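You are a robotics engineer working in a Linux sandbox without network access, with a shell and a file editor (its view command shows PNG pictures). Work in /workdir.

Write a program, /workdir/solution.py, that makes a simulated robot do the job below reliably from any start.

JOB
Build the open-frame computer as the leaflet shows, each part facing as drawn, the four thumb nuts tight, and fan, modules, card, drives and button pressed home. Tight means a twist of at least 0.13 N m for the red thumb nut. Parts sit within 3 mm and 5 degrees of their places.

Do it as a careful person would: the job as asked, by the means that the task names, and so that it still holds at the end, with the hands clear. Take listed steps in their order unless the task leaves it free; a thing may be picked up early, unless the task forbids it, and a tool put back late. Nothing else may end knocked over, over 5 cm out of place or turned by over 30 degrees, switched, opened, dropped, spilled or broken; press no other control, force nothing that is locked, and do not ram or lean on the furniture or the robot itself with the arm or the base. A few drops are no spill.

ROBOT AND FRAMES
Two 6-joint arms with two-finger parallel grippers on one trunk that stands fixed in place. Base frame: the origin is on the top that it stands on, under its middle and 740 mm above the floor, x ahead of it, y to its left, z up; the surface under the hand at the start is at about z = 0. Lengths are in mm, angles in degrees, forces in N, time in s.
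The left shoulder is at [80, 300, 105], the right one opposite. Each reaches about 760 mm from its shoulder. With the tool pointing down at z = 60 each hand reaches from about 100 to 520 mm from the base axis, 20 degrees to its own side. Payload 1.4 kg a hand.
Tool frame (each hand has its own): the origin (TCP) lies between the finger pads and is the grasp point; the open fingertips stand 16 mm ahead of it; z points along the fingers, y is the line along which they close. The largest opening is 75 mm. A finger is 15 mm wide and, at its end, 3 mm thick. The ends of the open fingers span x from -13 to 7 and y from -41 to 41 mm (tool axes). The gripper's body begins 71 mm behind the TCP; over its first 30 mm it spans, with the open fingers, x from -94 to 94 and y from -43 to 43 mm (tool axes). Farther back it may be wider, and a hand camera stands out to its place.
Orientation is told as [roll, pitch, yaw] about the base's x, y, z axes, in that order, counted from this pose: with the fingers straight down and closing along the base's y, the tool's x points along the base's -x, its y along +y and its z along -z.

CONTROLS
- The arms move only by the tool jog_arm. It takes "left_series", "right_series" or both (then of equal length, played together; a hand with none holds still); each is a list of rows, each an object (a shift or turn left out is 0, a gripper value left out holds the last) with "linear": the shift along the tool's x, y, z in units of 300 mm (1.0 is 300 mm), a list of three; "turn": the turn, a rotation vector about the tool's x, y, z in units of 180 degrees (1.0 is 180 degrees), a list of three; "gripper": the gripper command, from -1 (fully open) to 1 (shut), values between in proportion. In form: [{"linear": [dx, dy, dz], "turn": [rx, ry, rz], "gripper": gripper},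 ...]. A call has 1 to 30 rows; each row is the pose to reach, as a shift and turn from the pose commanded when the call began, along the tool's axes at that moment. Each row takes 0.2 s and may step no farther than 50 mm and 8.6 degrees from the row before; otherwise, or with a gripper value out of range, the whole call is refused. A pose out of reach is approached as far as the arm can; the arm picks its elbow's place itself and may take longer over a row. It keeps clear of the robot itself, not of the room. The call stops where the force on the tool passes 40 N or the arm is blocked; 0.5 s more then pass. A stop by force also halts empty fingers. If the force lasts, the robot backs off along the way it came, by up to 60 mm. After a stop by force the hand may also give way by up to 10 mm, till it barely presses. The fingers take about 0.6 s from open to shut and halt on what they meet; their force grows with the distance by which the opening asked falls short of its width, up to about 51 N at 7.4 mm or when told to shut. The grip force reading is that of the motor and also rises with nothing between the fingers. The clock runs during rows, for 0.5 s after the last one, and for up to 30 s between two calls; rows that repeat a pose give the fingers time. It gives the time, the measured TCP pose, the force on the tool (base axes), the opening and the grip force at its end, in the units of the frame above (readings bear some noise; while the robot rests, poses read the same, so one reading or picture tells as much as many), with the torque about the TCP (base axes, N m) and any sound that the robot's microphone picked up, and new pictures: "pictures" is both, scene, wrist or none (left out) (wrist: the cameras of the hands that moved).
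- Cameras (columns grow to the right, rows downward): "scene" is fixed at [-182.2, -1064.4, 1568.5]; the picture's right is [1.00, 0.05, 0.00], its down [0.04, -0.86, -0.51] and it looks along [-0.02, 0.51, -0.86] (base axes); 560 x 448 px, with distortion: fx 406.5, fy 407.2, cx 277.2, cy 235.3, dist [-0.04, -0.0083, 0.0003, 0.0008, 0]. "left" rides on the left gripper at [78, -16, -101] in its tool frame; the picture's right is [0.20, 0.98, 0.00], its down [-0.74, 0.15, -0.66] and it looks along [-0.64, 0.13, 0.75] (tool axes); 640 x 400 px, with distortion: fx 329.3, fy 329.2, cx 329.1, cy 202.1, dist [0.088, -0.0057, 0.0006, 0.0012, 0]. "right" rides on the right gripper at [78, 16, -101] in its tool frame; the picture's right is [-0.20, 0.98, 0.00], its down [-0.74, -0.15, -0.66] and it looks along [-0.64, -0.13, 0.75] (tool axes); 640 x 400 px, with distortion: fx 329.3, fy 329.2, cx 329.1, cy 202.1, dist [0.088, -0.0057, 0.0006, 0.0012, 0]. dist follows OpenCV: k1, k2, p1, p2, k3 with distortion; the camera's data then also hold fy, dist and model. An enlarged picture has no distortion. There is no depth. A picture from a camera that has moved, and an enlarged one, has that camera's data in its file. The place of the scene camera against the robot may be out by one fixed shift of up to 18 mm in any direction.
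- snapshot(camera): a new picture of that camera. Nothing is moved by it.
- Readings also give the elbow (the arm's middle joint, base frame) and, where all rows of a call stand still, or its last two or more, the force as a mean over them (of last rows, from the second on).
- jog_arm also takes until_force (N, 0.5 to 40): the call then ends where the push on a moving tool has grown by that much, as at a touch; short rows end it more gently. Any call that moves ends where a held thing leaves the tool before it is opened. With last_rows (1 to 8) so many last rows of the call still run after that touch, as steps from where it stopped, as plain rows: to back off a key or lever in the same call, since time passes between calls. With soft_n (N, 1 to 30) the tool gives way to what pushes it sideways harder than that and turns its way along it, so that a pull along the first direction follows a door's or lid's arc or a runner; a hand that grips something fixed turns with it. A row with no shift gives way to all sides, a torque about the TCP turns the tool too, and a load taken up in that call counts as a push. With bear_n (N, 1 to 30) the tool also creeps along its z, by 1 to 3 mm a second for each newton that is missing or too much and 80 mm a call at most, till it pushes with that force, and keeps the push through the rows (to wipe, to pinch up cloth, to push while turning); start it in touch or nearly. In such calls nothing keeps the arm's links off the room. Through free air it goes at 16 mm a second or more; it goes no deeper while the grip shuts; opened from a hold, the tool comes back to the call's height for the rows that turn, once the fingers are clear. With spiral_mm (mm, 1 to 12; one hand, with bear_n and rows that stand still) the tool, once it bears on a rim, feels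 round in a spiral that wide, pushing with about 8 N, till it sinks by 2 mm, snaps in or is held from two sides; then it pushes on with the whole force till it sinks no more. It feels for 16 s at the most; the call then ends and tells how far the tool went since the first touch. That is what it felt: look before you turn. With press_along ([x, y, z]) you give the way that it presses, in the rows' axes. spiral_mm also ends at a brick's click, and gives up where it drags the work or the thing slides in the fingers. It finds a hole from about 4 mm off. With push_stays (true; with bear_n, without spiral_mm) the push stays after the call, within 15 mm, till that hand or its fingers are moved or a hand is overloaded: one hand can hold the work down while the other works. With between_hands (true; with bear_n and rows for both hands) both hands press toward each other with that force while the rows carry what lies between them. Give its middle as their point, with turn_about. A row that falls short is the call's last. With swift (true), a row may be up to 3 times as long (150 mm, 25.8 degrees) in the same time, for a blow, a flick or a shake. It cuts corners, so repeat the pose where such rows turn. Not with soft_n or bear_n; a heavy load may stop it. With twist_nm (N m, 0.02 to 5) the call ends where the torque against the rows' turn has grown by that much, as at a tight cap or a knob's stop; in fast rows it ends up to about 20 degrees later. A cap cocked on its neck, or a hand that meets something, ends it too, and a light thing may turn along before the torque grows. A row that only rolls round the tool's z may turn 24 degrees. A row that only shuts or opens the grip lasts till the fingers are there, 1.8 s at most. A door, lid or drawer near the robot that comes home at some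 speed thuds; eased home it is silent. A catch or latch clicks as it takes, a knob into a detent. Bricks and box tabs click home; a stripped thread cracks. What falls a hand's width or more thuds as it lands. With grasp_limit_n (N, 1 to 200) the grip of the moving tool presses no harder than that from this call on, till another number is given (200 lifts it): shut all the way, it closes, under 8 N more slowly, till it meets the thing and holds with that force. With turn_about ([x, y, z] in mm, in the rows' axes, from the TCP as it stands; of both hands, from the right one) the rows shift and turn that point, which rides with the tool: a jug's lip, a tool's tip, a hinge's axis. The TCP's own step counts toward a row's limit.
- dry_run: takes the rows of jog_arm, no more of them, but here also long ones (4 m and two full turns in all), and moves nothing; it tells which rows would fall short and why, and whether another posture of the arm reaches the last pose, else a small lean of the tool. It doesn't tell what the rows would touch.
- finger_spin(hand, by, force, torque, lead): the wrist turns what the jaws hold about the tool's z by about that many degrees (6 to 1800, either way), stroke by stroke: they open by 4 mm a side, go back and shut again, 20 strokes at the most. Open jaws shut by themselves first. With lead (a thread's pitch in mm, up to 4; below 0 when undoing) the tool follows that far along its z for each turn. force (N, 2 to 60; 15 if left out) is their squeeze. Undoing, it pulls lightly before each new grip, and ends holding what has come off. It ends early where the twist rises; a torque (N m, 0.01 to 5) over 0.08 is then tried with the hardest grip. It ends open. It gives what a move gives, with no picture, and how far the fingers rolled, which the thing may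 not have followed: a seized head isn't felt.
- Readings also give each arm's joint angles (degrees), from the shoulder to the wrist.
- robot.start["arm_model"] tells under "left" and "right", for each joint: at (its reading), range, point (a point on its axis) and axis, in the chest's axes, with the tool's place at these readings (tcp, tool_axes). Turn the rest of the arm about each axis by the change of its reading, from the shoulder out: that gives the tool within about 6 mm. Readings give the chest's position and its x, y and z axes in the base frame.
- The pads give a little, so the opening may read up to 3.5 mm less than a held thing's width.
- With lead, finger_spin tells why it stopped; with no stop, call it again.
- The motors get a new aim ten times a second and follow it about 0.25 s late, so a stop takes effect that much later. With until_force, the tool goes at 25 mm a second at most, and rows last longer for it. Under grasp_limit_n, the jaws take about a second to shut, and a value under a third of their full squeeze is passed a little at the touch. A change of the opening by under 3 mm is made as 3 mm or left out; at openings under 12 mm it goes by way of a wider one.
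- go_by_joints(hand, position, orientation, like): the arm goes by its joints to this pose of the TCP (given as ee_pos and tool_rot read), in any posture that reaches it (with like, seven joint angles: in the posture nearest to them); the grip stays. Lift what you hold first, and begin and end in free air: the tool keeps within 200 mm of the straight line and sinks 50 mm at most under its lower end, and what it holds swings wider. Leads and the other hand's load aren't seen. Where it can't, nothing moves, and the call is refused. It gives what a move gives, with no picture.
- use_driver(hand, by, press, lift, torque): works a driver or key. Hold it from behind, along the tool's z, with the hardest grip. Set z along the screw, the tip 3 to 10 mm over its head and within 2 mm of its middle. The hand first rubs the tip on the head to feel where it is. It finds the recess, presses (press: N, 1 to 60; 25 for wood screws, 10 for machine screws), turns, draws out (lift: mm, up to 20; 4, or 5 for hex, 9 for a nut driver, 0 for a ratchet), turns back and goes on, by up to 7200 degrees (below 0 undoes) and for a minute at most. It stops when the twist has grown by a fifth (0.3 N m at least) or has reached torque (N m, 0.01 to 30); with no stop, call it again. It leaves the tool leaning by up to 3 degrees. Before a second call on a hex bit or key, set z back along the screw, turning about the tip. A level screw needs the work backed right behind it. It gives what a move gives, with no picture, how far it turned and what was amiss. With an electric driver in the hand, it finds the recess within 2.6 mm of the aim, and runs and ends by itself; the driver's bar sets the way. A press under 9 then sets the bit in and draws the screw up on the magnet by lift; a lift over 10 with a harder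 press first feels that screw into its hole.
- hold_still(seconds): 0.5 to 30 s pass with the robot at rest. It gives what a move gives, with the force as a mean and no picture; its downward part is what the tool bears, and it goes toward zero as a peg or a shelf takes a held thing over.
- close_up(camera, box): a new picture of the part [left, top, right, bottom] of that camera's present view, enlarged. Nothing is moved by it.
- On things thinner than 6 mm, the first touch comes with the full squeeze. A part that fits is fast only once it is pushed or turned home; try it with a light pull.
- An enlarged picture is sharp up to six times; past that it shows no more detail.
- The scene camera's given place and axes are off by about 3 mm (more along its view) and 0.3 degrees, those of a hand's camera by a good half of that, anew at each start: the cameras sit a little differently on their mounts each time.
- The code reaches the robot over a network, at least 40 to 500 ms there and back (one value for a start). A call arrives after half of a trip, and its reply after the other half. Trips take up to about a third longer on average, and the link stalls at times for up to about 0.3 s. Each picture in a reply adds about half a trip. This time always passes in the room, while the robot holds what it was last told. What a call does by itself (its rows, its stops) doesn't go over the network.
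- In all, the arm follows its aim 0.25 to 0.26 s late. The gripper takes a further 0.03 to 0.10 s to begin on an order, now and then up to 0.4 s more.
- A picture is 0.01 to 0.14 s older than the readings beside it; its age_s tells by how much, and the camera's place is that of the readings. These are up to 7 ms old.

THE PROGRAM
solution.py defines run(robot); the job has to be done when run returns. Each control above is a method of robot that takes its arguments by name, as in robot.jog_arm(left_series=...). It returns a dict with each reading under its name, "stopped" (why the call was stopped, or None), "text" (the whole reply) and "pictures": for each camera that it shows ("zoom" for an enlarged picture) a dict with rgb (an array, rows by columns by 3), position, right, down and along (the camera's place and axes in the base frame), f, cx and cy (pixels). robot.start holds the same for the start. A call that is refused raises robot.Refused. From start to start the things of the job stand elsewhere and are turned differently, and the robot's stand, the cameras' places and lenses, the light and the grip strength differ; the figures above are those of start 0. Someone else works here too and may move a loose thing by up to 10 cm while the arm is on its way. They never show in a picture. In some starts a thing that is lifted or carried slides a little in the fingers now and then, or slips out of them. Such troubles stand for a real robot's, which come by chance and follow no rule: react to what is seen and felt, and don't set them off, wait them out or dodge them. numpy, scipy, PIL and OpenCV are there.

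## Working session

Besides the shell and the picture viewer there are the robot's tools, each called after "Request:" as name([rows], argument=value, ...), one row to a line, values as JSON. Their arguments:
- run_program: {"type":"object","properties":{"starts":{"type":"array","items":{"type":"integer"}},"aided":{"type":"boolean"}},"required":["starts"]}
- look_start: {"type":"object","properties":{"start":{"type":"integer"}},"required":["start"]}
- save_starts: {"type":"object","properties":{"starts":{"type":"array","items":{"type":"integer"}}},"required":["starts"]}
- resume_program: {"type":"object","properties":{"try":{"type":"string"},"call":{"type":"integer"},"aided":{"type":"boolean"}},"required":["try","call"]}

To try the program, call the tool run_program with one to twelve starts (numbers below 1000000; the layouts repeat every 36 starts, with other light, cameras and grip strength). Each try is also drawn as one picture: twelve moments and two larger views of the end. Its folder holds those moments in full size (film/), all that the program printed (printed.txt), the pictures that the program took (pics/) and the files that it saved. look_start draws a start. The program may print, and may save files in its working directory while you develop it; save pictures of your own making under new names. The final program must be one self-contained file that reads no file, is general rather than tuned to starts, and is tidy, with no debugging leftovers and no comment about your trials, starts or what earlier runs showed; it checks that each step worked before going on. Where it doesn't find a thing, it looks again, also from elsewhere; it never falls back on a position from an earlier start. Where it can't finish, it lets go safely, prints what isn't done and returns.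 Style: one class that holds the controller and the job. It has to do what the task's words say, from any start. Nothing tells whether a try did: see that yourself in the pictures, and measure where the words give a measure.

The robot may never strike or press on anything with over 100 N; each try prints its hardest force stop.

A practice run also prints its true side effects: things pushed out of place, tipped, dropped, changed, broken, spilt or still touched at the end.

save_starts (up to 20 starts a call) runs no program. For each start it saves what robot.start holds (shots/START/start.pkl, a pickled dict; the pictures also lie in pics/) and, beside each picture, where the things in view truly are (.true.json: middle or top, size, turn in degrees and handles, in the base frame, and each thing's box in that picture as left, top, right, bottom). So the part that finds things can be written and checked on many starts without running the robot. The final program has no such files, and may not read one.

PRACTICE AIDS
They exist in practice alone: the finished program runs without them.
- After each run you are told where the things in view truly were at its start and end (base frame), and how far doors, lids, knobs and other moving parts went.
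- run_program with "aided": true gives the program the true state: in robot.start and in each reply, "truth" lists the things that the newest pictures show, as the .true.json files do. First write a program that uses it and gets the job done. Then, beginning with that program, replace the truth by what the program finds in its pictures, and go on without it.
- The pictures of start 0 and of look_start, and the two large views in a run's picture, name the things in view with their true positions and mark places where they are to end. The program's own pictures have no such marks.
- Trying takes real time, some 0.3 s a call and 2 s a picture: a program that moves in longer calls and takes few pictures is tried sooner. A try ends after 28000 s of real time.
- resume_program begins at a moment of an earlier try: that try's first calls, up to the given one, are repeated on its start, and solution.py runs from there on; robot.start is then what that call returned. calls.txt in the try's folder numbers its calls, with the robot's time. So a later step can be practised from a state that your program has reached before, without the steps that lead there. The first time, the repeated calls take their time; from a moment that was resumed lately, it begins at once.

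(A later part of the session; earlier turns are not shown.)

View /tmp/m.png

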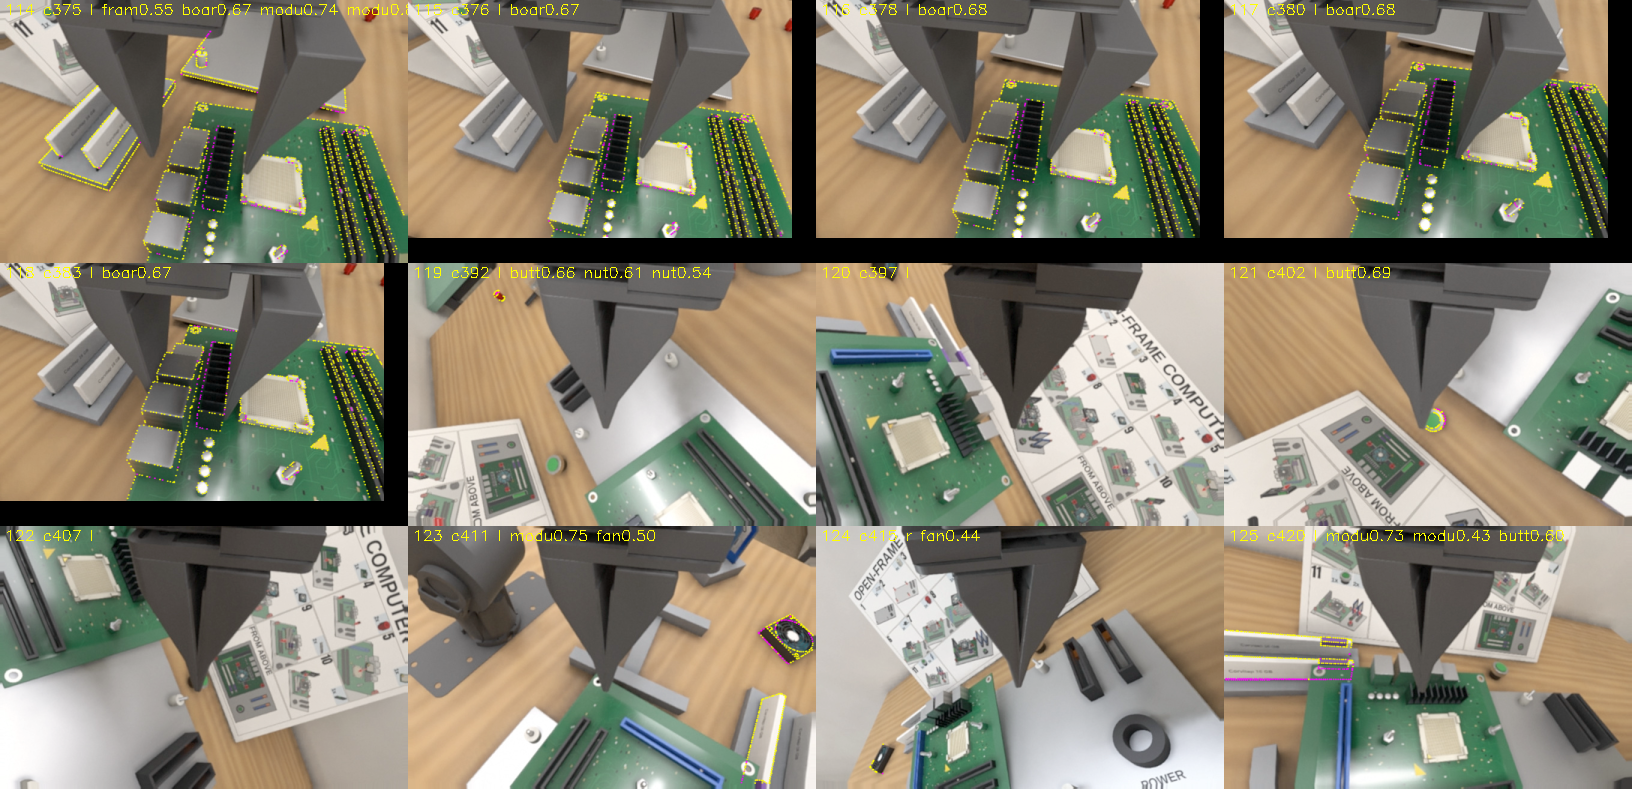

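```bash
cd /workdir && ls && wc -l src/*.py
```

```text
cal.py
cal2.py
cal2_models.py
cl.py
colours.py
det0.py
det1.py
dev
ed.py
feas.py
final.py
ho.py
jl.py
k0.py
lagfit.py
last.sh
mk.sh
mont.py
pics
rect.py
runs
sc.py
scale.py
scores.py
see.py
shots
show.py
solution.py
src
start0
summ.py
tab.py
unreach.py
   150 src/a_geom.py
   201 src/b_shapes.py
   181 src/c_vision.py
   117 src/c_wspot.py
   107 src/d_parts.py
   534 src/e_ctrl.py
   189 src/f_find.py
   138 src/g_plan.py
   261 src/h_hand.py
    80 src/i_nuts.py
    87 src/j_job.py
     2 src/z_dev.py
  2047 total
```

```bash
cd /workdir && cat src/a_geom.py src/b_shapes.py src/d_parts.py
```

```text
"""Builds the open-frame computer.

Every part has a small solid model. The hand cameras fit these models to their pictures, and a Kalman
filter turns the fits into the places of the parts and the errors of the arms' readings. Moves are planned
in joint space against the same models. Lengths are in mm, joint angles in degrees.
"""
import functools
import itertools
from collections import Counter
from types import SimpleNamespace as Record

import cv2
import numpy as np
from scipy.linalg import block_diag
from scipy.ndimage import distance_transform_edt
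from scipy.spatial.distance import cdist
from scipy.spatial.transform import Rotation

# ---------------------------------------------------------------- rigid motions

DEG = np.pi / 180
EYE = np.eye(4)


def pose(R=np.eye(3), p=(0, 0, 0)):
    T = np.eye(4)
    T[:3, :3], T[:3, 3] = R, p
    return T


def spin(vector):
    return cv2.Rodrigues(np.array(vector, float))[0]


def at(x=0., y=0., z=0., yaw=0., pitch=0., roll=0.):
    return pose(spin([0, 0, yaw * DEG]) @ spin([0, pitch * DEG, 0]) @ spin([roll * DEG, 0, 0]), (x, y, z))


def inv(T):
    return np.linalg.inv(T)


def apply(T, points):
    shift = T[..., :3, 3]
    return np.asarray(points, float) @ np.swapaxes(T[..., :3, :3], -1, -2) + (shift if T.ndim == 2 else shift[:, None])


def nudge(T, step):
    """T moved by a shift and a rotation vector along its own axes."""
    return T @ pose(spin(step[3:]), step[:3])


def between(A, B):
    """The step with which nudge takes A to B."""
    D = inv(A) @ B
    return np.r_[D[:3, 3], Rotation.from_matrix(D[:3, :3]).as_rotvec()]


def adjoint(T):
    """Carries a small step given in the frame T over to the frame that T is given in."""
    A = np.kron(np.eye(2), T[:3, :3])
    A[:3, 3:] = np.cross(T[:3, 3], T[:3, :3].T).T
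    return A


def spread(shift, turn):
    """A covariance of steps from deviations in mm and degrees."""
    return np.diag(np.r_[np.ones(3) * shift, np.ones(3) * turn * DEG] ** 2)


def level(T):
    """The upright pose on the table under T."""
    return at(T[0, 3], T[1, 3], 0, np.arctan2(T[1, 0], T[0, 0]) / DEG)


def norm(v):
    return np.linalg.norm(v, axis=-1)


# ---------------------------------------------------------------- the arm

DOWN = at(pitch=180)
LINKS = [((0, 0, 0), 2), ((20, 0, 0), 1), ((0, 0, 264), 1), ((245, 0, 60), 1), ((74, 0, 0), 2), ((0, 0, 0), 0)]
FLANGE = at(166.3, 0, -44, pitch=90)
LOW = np.array([-140, -80, -64, -88, -88, -118.])
HIGH = np.array([140, 118, 85, 88, 88, 118.])
FRICTION = np.array([[-.4, 0, 0, -.55, -.68, -.76], [.4, 0, 0, .55, .68, .76]])
FRICTION_BY_LOAD = np.array([[0, -1.3, -1.25, -2.4, -2, -2], [0, .93, .9, 1.8, 2, 2]])
SCATTER = np.array([.1, .3, .45, .2, .1, .1])
STIFFNESS = np.array([80, 80, 80, 10, 10, 10]) * 1000 * DEG
FINGER = [(-71, -94, 7, 2, 28), (-52, -67.5, 5.1, 3.8, 25.1), (-10.4, -28.5, 5.35, .67, 7.6), (15, -6.3, 5.7, 0, 2.93),
          (16, -3, 4, 0, 2)]
OPEN = 75.


def chain(base, q):
    """The frames of the six links and of the tool, for any number of postures."""
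    q = np.asarray(q, float) * DEG
    T, frames = base, []
    for joint, (offset, axis) in enumerate(LINKS):
        link = np.tile(pose(p=offset), q.shape[:-1] + (1, 1))
        a, b = (axis + 1) % 3, (axis + 2) % 3
        link[..., a, a] = link[..., b, b] = np.cos(q[..., joint])
        link[..., b, a] = np.sin(q[..., joint])
        link[..., a, b] = -link[..., b, a]
        T = T @ link
        frames.append(T)
    return np.stack(frames + [T @ FLANGE], -3)


def posture(base, tool):
    """The joint angles for tool poses; NaN where they are too far."""
    T = inv(base) @ tool @ inv(FLANGE)
    x, y, z = np.moveaxis(T[..., :3, 3], -1, 0)
    swing = np.arctan2(y, x)
    c, s = np.cos(swing)[..., None], np.sin(swing)[..., None]
    out, across = c * T[..., 0, :3] + s * T[..., 1, :3], c * T[..., 1, :3] - s * T[..., 0, :3]
    pitch = np.arctan2(-T[..., 2, 0], out[..., 0])
    pitch = np.where(pitch < -2, pitch + 2 * np.pi, pitch)
    r, h = np.hypot(x, y) - 20 - 74 * np.cos(pitch), z + 74 * np.sin(pitch)
    d, upper, fore = np.hypot(r, h), 264, np.hypot(245, 60)
    with np.errstate(invalid='ignore'):
        shoulder = np.pi / 2 - np.arctan2(h, r) - np.arccos((upper ** 2 + d * d - fore ** 2) / (2 * upper * d))
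        elbow = np.pi / 2 + np.arctan2(60, 245) - np.arccos((upper ** 2 + fore ** 2 - d * d) / (2 * upper * fore))
    return np.stack([swing, shoulder, elbow, pitch - shoulder - elbow, np.arcsin(np.clip(across[..., 0], -1, 1)),
                     np.arctan2(-across[..., 2], across[..., 1])], -1) / DEG


def jacobian(frames, T):
    """The step of the frame T, riding on the tool, for a degree of each joint."""
    axes = np.array([frames[j][:3, axis] for j, (_, axis) in enumerate(LINKS)]) * DEG
    return np.c_[np.cross(axes, T[:3, 3] - frames[:6, :3, 3]) @ T[:3, :3], axes @ T[:3, :3]].T


def hand_balls(width, side):
    """Balls (x, y, z, radius) that fill the fingers, the gripper and its camera."""
    balls = []
    for z in (14.5, 10, 4, -3, -11, -21, -34, -49, -64):
        back, front, thick = (np.interp(z, [f[0] for f in FINGER], [f[k] for f in FINGER]) for k in (1, 2, 4))
        r = thick / 2
        for x in np.linspace(back + r, front - r, 4):
            balls += [(x, sign * (width / 2 + r), z, r * (1 if z > -15 else 1.15)) for sign in (-1, 1)]
    balls += [(x, y, -88, 23) for x in (-74, -44, -14) for y in (-36, 0, 36)]
    balls += [(-44, 0, -120, 40), (-44, 0, -160, 42), (30, -8 * side, -118, 14), (78, -16 * side, -103, 25)]
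    return np.array(balls)


ARM_BALLS = ([(1, (0, 0, z), 46) for z in (0, 70, 135, 200, 264)] + [(2, (x, 0, 60), 42) for x in (60, 120, 180, 245)]
             + [(3, (37, 0, 0), 40), (3, (74, 0, 55), 42)])

# ---------------------------------------------------------------- solid models

COLOURS = dict(wood=(165, 115, 65), pcb=(32, 105, 56), black=(42, 42, 42), hole=(14, 14, 14), blue=(40, 85, 155),
               cream=(215, 205, 180), yellow=(225, 185, 50), plate=(172, 172, 170), white=(215, 212, 200),
               red=(165, 25, 15), purple=(95, 50, 140), orange=(215, 115, 45), green=(65, 160, 70),
               grey=(108, 108, 108), steel=(150, 150, 150), teal=(22, 48, 54))
INK = .03


def prism(outline, z0, z1, colour, weight=1., T=EYE, top=None, circle=None):
    """A convex solid. Its weight tells how much its edges count in a fit."""
    outline = np.array(outline, float)
    return Record(foot=outline, top=outline if top is None else np.array(top, float), z=(z0, z1), colour=colour,
                  weight=weight, T=T, circle=circle, bevel=0.)


def oblong(x0, x1, y0, y1):
    return [(x0, y0), (x1, y0), (x1, y1), (x0, y1)]


def box(x, y, length, width, *rest):
    return prism(oblong(x - length / 2, x + length / 2, y - width / 2, y + width / 2), *rest)


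def rounded(bevel, solid):
    """The box with its edges taken off."""
    solid.bevel = bevel
    return solid


def disc(x, y, r, *rest):
    a = np.arange(16) * np.pi / 8
    return prism(np.c_[x + 1.01 * r * np.cos(a), y + 1.01 * r * np.sin(a)], *rest, circle=(x, y, r))


def ticks(length, step):
    n = max(int(length / step + .4), 1)
    return (np.arange(n)[:, None] + .5) / n


def solid_edges(s, step):
    """For each edge, rows of point, tangent and radius; a radius marks the outline of a cylinder."""
    (z0, z1), runs = s.z, []
    if s.bevel:
        low, high = np.r_[s.foot[0], z0], np.r_[s.foot[2], z1]
        cores = [(low + cut, high - cut) for cut in s.bevel * (1 - np.eye(3))]
        return [run for a, b in cores for run in solid_edges(prism(oblong(a[0], b[0], a[1], b[1]), a[2], b[2], ''), step)]
    levels = [(s.top, z1)] if z1 - z0 < .3 else [(s.foot, z0), (s.top, z1)]

    def line(a, b, radius=0.):
        u = ticks(norm(b - a), step)
        runs.append(np.c_[a + u * (b - a), 0 * u + (b - a) / norm(b - a), 0 * u + radius])

    if s.circle:
        x, y, r = s.circle
        a = ticks(max(6.3 * r, 16 * step), step) * 2 * np.pi
        runs += [np.c_[x + r * np.cos(a), y + r * np.sin(a), z + 0 * a, -np.sin(a), np.cos(a), 0 * a, 0 * a]
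                 for _, z in levels]
        for sign in (-1, 1)[:2 * len(levels) - 2]:
            line(np.r_[x, y, z0], np.r_[x, y, z1], sign * r)
    else:
        for i in range(len(s.foot)):
            for ring, z in levels:
                line(np.r_[ring[i - 1], z], np.r_[ring[i], z])
            if len(levels) > 1:
                line(np.r_[s.foot[i], z0], np.r_[s.top[i], z1])
    return [np.c_[apply(s.T, rows[:, :3]), rows[:, 3:6] @ s.T[:3, :3].T, rows[:, 6]] for rows in runs]


def shape(solids, step=.8):
    """Prepares solids for ray casting (planes), for fitting (edge points) and for planning (boxes)."""
    planes, edges, corners, boxes = [], [np.zeros((0, 10))], [], []
    for k, s in enumerate(solids):
        foot, top = np.insert(s.foot, 2, s.z[0], 1), np.insert(s.top, 2, s.z[1], 1)
        n = np.cross(np.roll(foot, -1, 0) - foot, top - foot)
        n = np.r_[n / norm(n)[:, None], [[0, 0, 1], [0, 0, -1]]]
        d = (n * np.r_[foot, top[:1], foot[:1]]).sum(1)
        if s.bevel:
            a, b = np.nonzero(np.triu(np.abs(n @ n.T) < .5))
            n, d = np.r_[n, (n[a] + n[b]) / 2 ** .5], np.r_[d, (d[a] + d[b] - s.bevel) / 2 ** .5]
        n = n @ s.T[:3, :3].T
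        planes.append(np.c_[n, d + n @ s.T[:3, 3], np.full(len(n), k)])
        own = np.r_[foot, top]
        corners.append(apply(s.T, own))
        if s.z[1] - s.z[0] > .3:
            boxes.append((s.T @ pose(p=(own.min(0) + own.max(0)) / 2), np.ptp(own, axis=0) / 2))
        for rows in solid_edges(s, step) if s.weight else ():
            edges.append(np.c_[rows, np.tile([k, s.weight, len(edges)], (len(rows), 1))])
    planes, corners = np.concatenate(planes).astype(np.float32), np.concatenate(corners)
    owner = planes[:, 4].astype(int)
    hull = np.concatenate([apply(T, list(itertools.product(*(np.linspace(-h, h, int(h / 9) + 2) for h in half))))
                           for T, half in sorted(boxes, key=lambda b: -np.sort(b[1])[1:].prod())[:3]])
    return Record(normals=planes[:, :3], offsets=planes[:, 3], owner=owner,
                  first=np.searchsorted(owner, np.arange(len(solids))), edges=np.concatenate(edges), hull=hull,
                  names=np.array([s.colour for s in solids]), colours=np.array([COLOURS[s.colour] for s in solids], float),
                  sharp=np.array([not s.bevel for s in solids]), middle=(corners.min(0) + corners.max(0)) / 2,
                  radius=norm(np.ptp(corners, axis=0)) / 2,
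                  box_poses=np.array([b[0] for b in boxes]), box_halves=np.array([b[1] for b in boxes]))


def gripper_shape(width, weight=0.):
    solids = [box(-42, 0, 104, 110, -110, -68, 'black', 0)]
    for sign in (-1, 1):
        rings = [oblong(back, front, *sorted(sign * (width / 2 + np.array([gap, thick]))))
                 for _, back, front, gap, thick in FINGER]
        solids += [prism(rings[k], FINGER[k][0], FINGER[k + 1][0], 'black', weight * (k > 0), top=rings[k + 1])
                   for k in range(4)]
    return shape(solids)


CORNERS = [(-1, -1), (1, 1), (-1, 1), (1, -1)]
HOLES = [(94.3 * a, 77.3 * b) for a, b in CORNERS]
POSTS = [(-33, 8.1), (77.2, 8.1)]
SOCKET = (22.1, 8.1)
SLOTS = [(16, -42), (16, -62)]
CARD_SLOT = (-69.1, 14.1)
BOARD_X = -52
BAYS = [(133.7, 40.3), (93.6, 40.3)]
RING = (113.7, -55)
PLATE_Z = 16.
STUD = 30.


def frame_solids():
    solids = [box(0, 0, 336, 195.4, -5.4, 0, 'plate'), disc(*RING, 19, 0, 16.2, 'black'),
              disc(*RING, 10.6, 16.2, 16.2 + INK, 'hole', .5)]
    for (x, y), top in zip(HOLES, (STUD, STUD, STUD - 4, STUD - 4)):
        solids += [disc(BOARD_X + x, y, 2, 0, top - 2, 'steel'), disc(BOARD_X + x, y, .8, top - 2, top, 'steel', 0)]
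    for x, y in BAYS:
        solids += [box(x, y, 15.6, 78.6, 0, 24.1, 'black'), box(x, y, 10.5, 73.8, 24.1, 24.1 + INK, 'hole', .5)]
    return solids


def board_solids():
    sx, sy = SOCKET
    solids = [box(0, 0, 203, 170, -1.6, 0, 'pcb'), box(sx, sy, 45, 45, 0, 2.9, 'cream'),
              prism([(-9.1, -23), (1.3, -23), (-9.1, -12.6)], 0, INK, 'yellow'),
              box(22.1, 49.9, 64.2, 15.2, 0, 19.8, 'black', .3), box(*CARD_SLOT, 9.1, 91.6, 0, 10, 'blue')]
    for x, y in HOLES:
        solids += [disc(x, y, 5.1, 0, INK, 'white', 2), disc(x, y, 2.65, 0, 2 * INK, 'steel')]
    for x, y in SLOTS:
        solids += [box(x, y, 140.6, 8.5, 0, 7.15, 'black'), box(x, y, 136.1, 4, 7.15, 7.15 + INK, 'hole', .3)]
    for a, b in CORNERS:
        solids += [box(sx + 21 * a, sy + 15.25 * b, 3.2, 7.1, 2.9, 5.5, 'cream', .5),
                   box(sx + 15.25 * a, sy + 21 * b, 7.1, 3.2, 2.9, 5.5, 'cream', .5)]
    for x, y in POSTS:
        solids += [disc(x, y, 4, 0, 11.6, 'steel', 0), disc(x, y, 2, 11.6, 24.5, 'steel', .5),
                   disc(x, y, .8, 24.5, 26.5, 'steel', 0)]
    for k in range(4):
        solids += [disc(-22.1 - 8 * k, 48.2, 3, 0, 7.5, 'steel', 0), disc(-22.1 - 8 * k, 48.2, 2.8, 7.5, 7.5 + INK, 'white', .5)]
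    return solids + [box(x, 74.3, length, 22, 0, height, 'steel', .5)
                     for x, length, height in ((-36.1, 18, 23.7), (-12, 20, 29.7), (14, 20, 29.7), (40.1, 18, 17.7))]


def cut_square(half, cut):
    return [(cut - half, -half), (half, -half), (half, half), (-half, half), (-half, cut - half)]


def sink_solids():
    solids = [box(0, 0, 55.3, 56.1, 4.2, 29.6, 'steel'), box(0, 0, 127.9, 15.9, 3.8, 6.3, 'black', 1.5),
              box(0, 0, 30, 30, 0, 4.2, 'steel', 0)]
    for a in (-1, 1):
        solids += [disc(55 * a, 0, 3, 6.3, 6.3 + INK, 'steel', 2), disc(23.5 * a, 23.5 * a, 2, 29.6, 35, 'steel', .5)]
    return solids


def card_solids():
    solids = [rounded(1.4, box(0, -3.75, 17.8, 142.5, 11.4, 70.5, 'black')), box(0, .5, 1.6, 85, 0, 11.4, 'yellow', 0),
              box(0, -44.2, 12.3, 48.3, 70.5, 70.5 + INK, 'green', 2), box(0, 68.1, 17.8, 1.3, 11.6, 76, 'steel', .5)]
    face = at(8.9, yaw=90, roll=90)
    for y in (-40, 22.5):
        solids += [disc(y, 39.4, 25.25, 0, INK, 'green', 1, face), disc(y, 39.4, 22.6, 0, 2 * INK, 'black', 1, face)]
    return solids


SHAPES = dict(
    frame=shape(frame_solids(), 1.5),
    board=shape(board_solids(), 1.5),
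    spacer=shape([disc(0, 0, 6.5, 0, 16, 'white'), disc(0, 0, 2.5, 16, 16 + INK, 'grey')]),
    nut=shape([disc(0, 0, 8.8, 6.1, 20, 'red'), disc(0, 0, 6.1, 0, 6.1, 'red'), disc(0, 0, 2.3, 20, 20 + INK, 'hole')]),
    button=shape([disc(0, 0, 10.05, 0, 13.1, 'black'), disc(0, 0, 13.5, 13.1, 21.2, 'steel'),
                  disc(0, 0, 9.5, 21.2, 23.2, 'green')]),
    chip=shape([prism(cut_square(18.85, 5.05), 0, 1.5, 'pcb'), prism(cut_square(15.95, 7.9), 1.5, 4.3, 'steel'),
                prism([(-11.05, -11.05), (-.7, -11.05), (-11.05, -.7)], 4.3, 4.3 + INK, 'yellow')]),
    sink=shape(sink_solids()),
    fan=shape([box(0, 0, 56, 56, 0, 15, 'black'), disc(0, 0, 26.3, 15, 15 + INK, 'teal', .5),
               disc(0, 0, 7.5, 15, 15 + 2 * INK, 'white', 0)]
              + [disc(23.6 * a, 23.6 * b, 2.2, 15, 15 + INK, 'hole', 2) for a, b in CORNERS]),
    module=shape([rounded(.45, box(0, 0, 130.3, 6.56, 8.4, 34, 'white')), box(45.2, 0, 29.8, 7.08, 26.2, 34.1, 'purple', 2),
                  box(0, 0, 133, 1.2, 5, 8.4, 'pcb', 0), box(0, 0, 133, 1.3, .3, 5, 'yellow', .3)]),
    card=shape(card_solids()),
    drive=shape([box(0, 0, 6.75, 70, 6, 100, 'blue'), box(0, 27.6, 7.4, 15.4, 94.5, 100.3, 'orange', 2),
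                 box(0, -6, 6.75, 58, 0, 6, 'black', .5), box(0, 61.7, 56.4, 61, 0, INK, 'white', 1, at(3.38, yaw=90, roll=90))]),
    chip_stand=shape([box(0, 0, 48, 48, 0, 3, 'black'), box(0, 0, 26, 26, 3, 14, 'black', 0)]),
    module_stand=shape([box(0, 0, 152, 70, 0, 10.5, 'grey')]),
    card_stand=shape([box(0, 0, 60, 120, 0, 15, 'grey')]),
    drive_stand=shape([box(0, 0, 80, 90, 0, 22, 'grey')]),
    board_stand=shape([box(0, 0, 136, 140, 0, 20, 'grey', 0)]),
    leaflet=shape([box(0, -3, 420, 6, 0, 297, 'white', 1, at(0, -96, 0, roll=-27))], 3),
)

# ---------------------------------------------------------------- how each part is handled

PAD = 9.
BACK = 40.
NUT_OPENING = 29.
LONGEST_STROKE = 204
PITCH = .7
TIGHT = .28
ANY_YAW = range(0, 360, 15)
SQUARE = range(0, 360, 90)
LEANS = range(-60, 61, 10)
SKEWS = np.array([0, 4, -4, 8, -8, 12, -12])


def grips(width, yaws, spots, leans, cost=0.):
    """Tool poses in a part's frame that put the pads on these spots and close across the part's y turned by each yaw."""
    return [(at(x, y, z + 4 * np.sin(lean * DEG) ** 2, yaw, lean) @ DOWN @ at(z=-PAD), width, cost + np.hypot(x, y) / 20)
            for yaw in yaws for x, y, z in spots for lean in leans]


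def slab_grips(width, yaw, along, heights):
    """Grips on the faces of an upright slab, from above, from its ends and from below."""
    spots = [(u, heights[-1], range(-70, 71, 10)) for u in along] + [(u, heights[0], range(140, 221, 20)) for u in along[::2]]
    spots += [(u, z, np.sign(u) * np.arange(30, 131, 20)) for u in (along[0], along[-1]) for z in heights[1:-1]]
    return [(at(yaw=yaw) @ at(u, 0, z, 0, lean) @ at(yaw=flip) @ DOWN @ at(z=-PAD), width, abs(u) / 20)
            for u, z, leans in spots for lean in leans for flip in (0, 180)]


def part(all_grips, turns, play, rise, mouth, rest=0., push=4., weight=0., stands=True, yields=None):
    """turns: the yaws that look alike; play: room beside each finger; rise: the lift that frees it; mouth and rest: its
    height over its seat when it starts to go in and when it lies there loose; push: the force that seats it;
    stands: whether it can be put down on the table; yields: the axis about which fingers that come askew turn it."""
    tools, widths, costs = map(np.array, zip(*all_grips))
    pads, skews = (tools @ at(z=PAD))[:, :3, 3], [at(**{yields: angle}) for angle in SKEWS] if yields else [EYE]
    askew = np.array([[pose(p=pad) @ skew @ pose(p=-pad) @ tool for skew in skews] for pad, tool in zip(pads, tools)])
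    return Record(grips=tools, askew=askew, widths=widths, costs=costs, aside=(norm(pads[:, :2]) > 13) & (push > 20),
                  turns=np.array([at(yaw=yaw) for yaw in turns]), round=len(turns) > 4, play=play, rise=rise, mouth=mouth,
                  rest=rest, push=push, snaps=push > 20, weight=weight, stands=stands)


PARTS = dict(
    spacer=part(grips(13, ANY_YAW, [(0, 0, 11)], LEANS), ANY_YAW, 8, STUD, STUD),
    board=part(grips(43, (0, 180), [(2, 63.8, 12)], range(-30, 31, 10), -3), [0], 6, 20, STUD - 16, weight=3, stands=False),
    nut=part(grips(18, ANY_YAW, [(0, 0, 14.5)], LEANS), ANY_YAW, 8, 13, 12.4, 5),
    chip=part(grips(32, SQUARE, [(0, 0, 8.5)], range(-25, 26, 5)), [0], 8, 10, 2.7, push=2, stands=False),
    sink=part(grips(56, (0, 180), [(0, 0, 22)], LEANS) + grips(55, (90, 270), [(0, 0, 23)], LEANS, .5), (0, 180), 8, 15, 15,
              weight=1.5, yields='yaw'),
    fan=part([(at(yaw=yaw) @ T, width, cost) for yaw in SQUARE for T, width, cost in
              grips(56, [0], [(0, 0, 10), (-16, 0, 10), (16, 0, 10)], range(-45, 46, 5))],
             SQUARE, 8, 12, 5.4, 1.5, 26, .4, yields='yaw'),
    module=part(slab_grips(6.6, 0, range(-54, 55, 18), (17, 22, 26)), [0], 7, 14, 7.2, 5.5, 30, .3, False, 'roll'),
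    card=part(slab_grips(18, 90, range(-54, 55, 18), (26, 42, 58)), [0], 9, 18, 10, 5.4, 30, 2.2, False, 'pitch'),
    button=part(grips(27, ANY_YAW, [(0, 0, 21.5)], LEANS), ANY_YAW, 8, 14, 13.2, 1.2, 28),
    drive=part(slab_grips(6.8, 90, range(-24, 25, 12), (18, 40, 64, 88)), [0], 7, 26, 24, 5, 30, .7, False, 'pitch'),
)

STEPS = ([('spacer', 'frame', at(BOARD_X + x, y)) for x, y in HOLES] + [('board', 'frame', at(BOARD_X, 0, 17.6))]
         + [('nut', 'board', at(*hole)) for hole in HOLES[:2]]
         + [('chip', 'board', at(*SOCKET, 3)), ('sink', 'board', at(*SOCKET, 7.7))]
         + [('nut', 'board', at(*post, 13.7)) for post in POSTS] + [('fan', 'sink', at(z=29.6))]
         + [('module', 'board', at(*slot)) for slot in SLOTS] + [('card', 'board', at(*CARD_SLOT))]
         + [('button', 'frame', at(*RING, 3))] + [('drive', 'frame', at(*bay)) for bay in BAYS[::-1]])
KIT = Counter(['frame'] + [kind for kind, _, _ in STEPS])


def mouth_height(kind, seat):
    """How high over its seat a part starts to go in; two of the studs are short."""
    return PARTS[kind].mouth - 4 * (kind == 'spacer' and (seat[0, 3] - BOARD_X) * seat[1, 3] < 0)


def need(condition, trouble):
    if not condition:
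        raise RuntimeError(trouble)


def cheapest(costs, extra, patience=400):
    """The index and the whole cost of the best entry, working out the dear extra cost only where it matters."""
    best = np.unravel_index(0, costs.shape), np.inf
    for flat in np.argsort(costs, None)[:patience]:
        k = np.unravel_index(flat, costs.shape)
        if costs[k] + .3 >= best[1]:
            break
        best = min(best, (k, costs[k] + extra(*k)), key=lambda entry: entry[1])
    return best


def gap(room, centres, radii):
    """The narrowest gap between balls and the boxes and balls of a room, up to 30 mm."""
    least, middle = min(30, (cdist(centres, room.centres) - radii[:, None] - room.radii).min()), centres.mean(0)
    near = (norm(np.maximum(np.abs(middle @ room.turns + room.shifts) - room.halves, 0))
            < (norm(centres - middle) + radii).max() + least)
    outside = np.abs(centres @ room.turns[near] + room.shifts[near, None]) - room.halves[near, None]
    return (norm(np.maximum(outside, 0)) + np.minimum(outside.max(-1), 0) - radii).min(initial=least)


@functools.cache
def hand_gaps(kind):
    """The gap between the hands when the left holds a part with one grip (rows) and the right with another."""
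    part, hands = PARTS[kind], []
    for side in (1, -1):
        balls = hand_balls(part.widths[0], side)
        balls = balls[(balls[:, 3] > 13) | ((balls[:, 1] > 0) & np.isin(balls[:, 2], (14.5, -3, -21, -49)))]
        hands.append(apply(part.grips, balls[:, :3]))
    radii, (left, right) = balls[:, 3] + np.clip(-balls[:, 2] / 8, 0, 12), hands
    return np.array([(cdist(right.reshape(-1, 3), hand).reshape(len(right), len(radii), -1) - radii - radii[:, None]).min((1, 2))
                     for hand in left])
```

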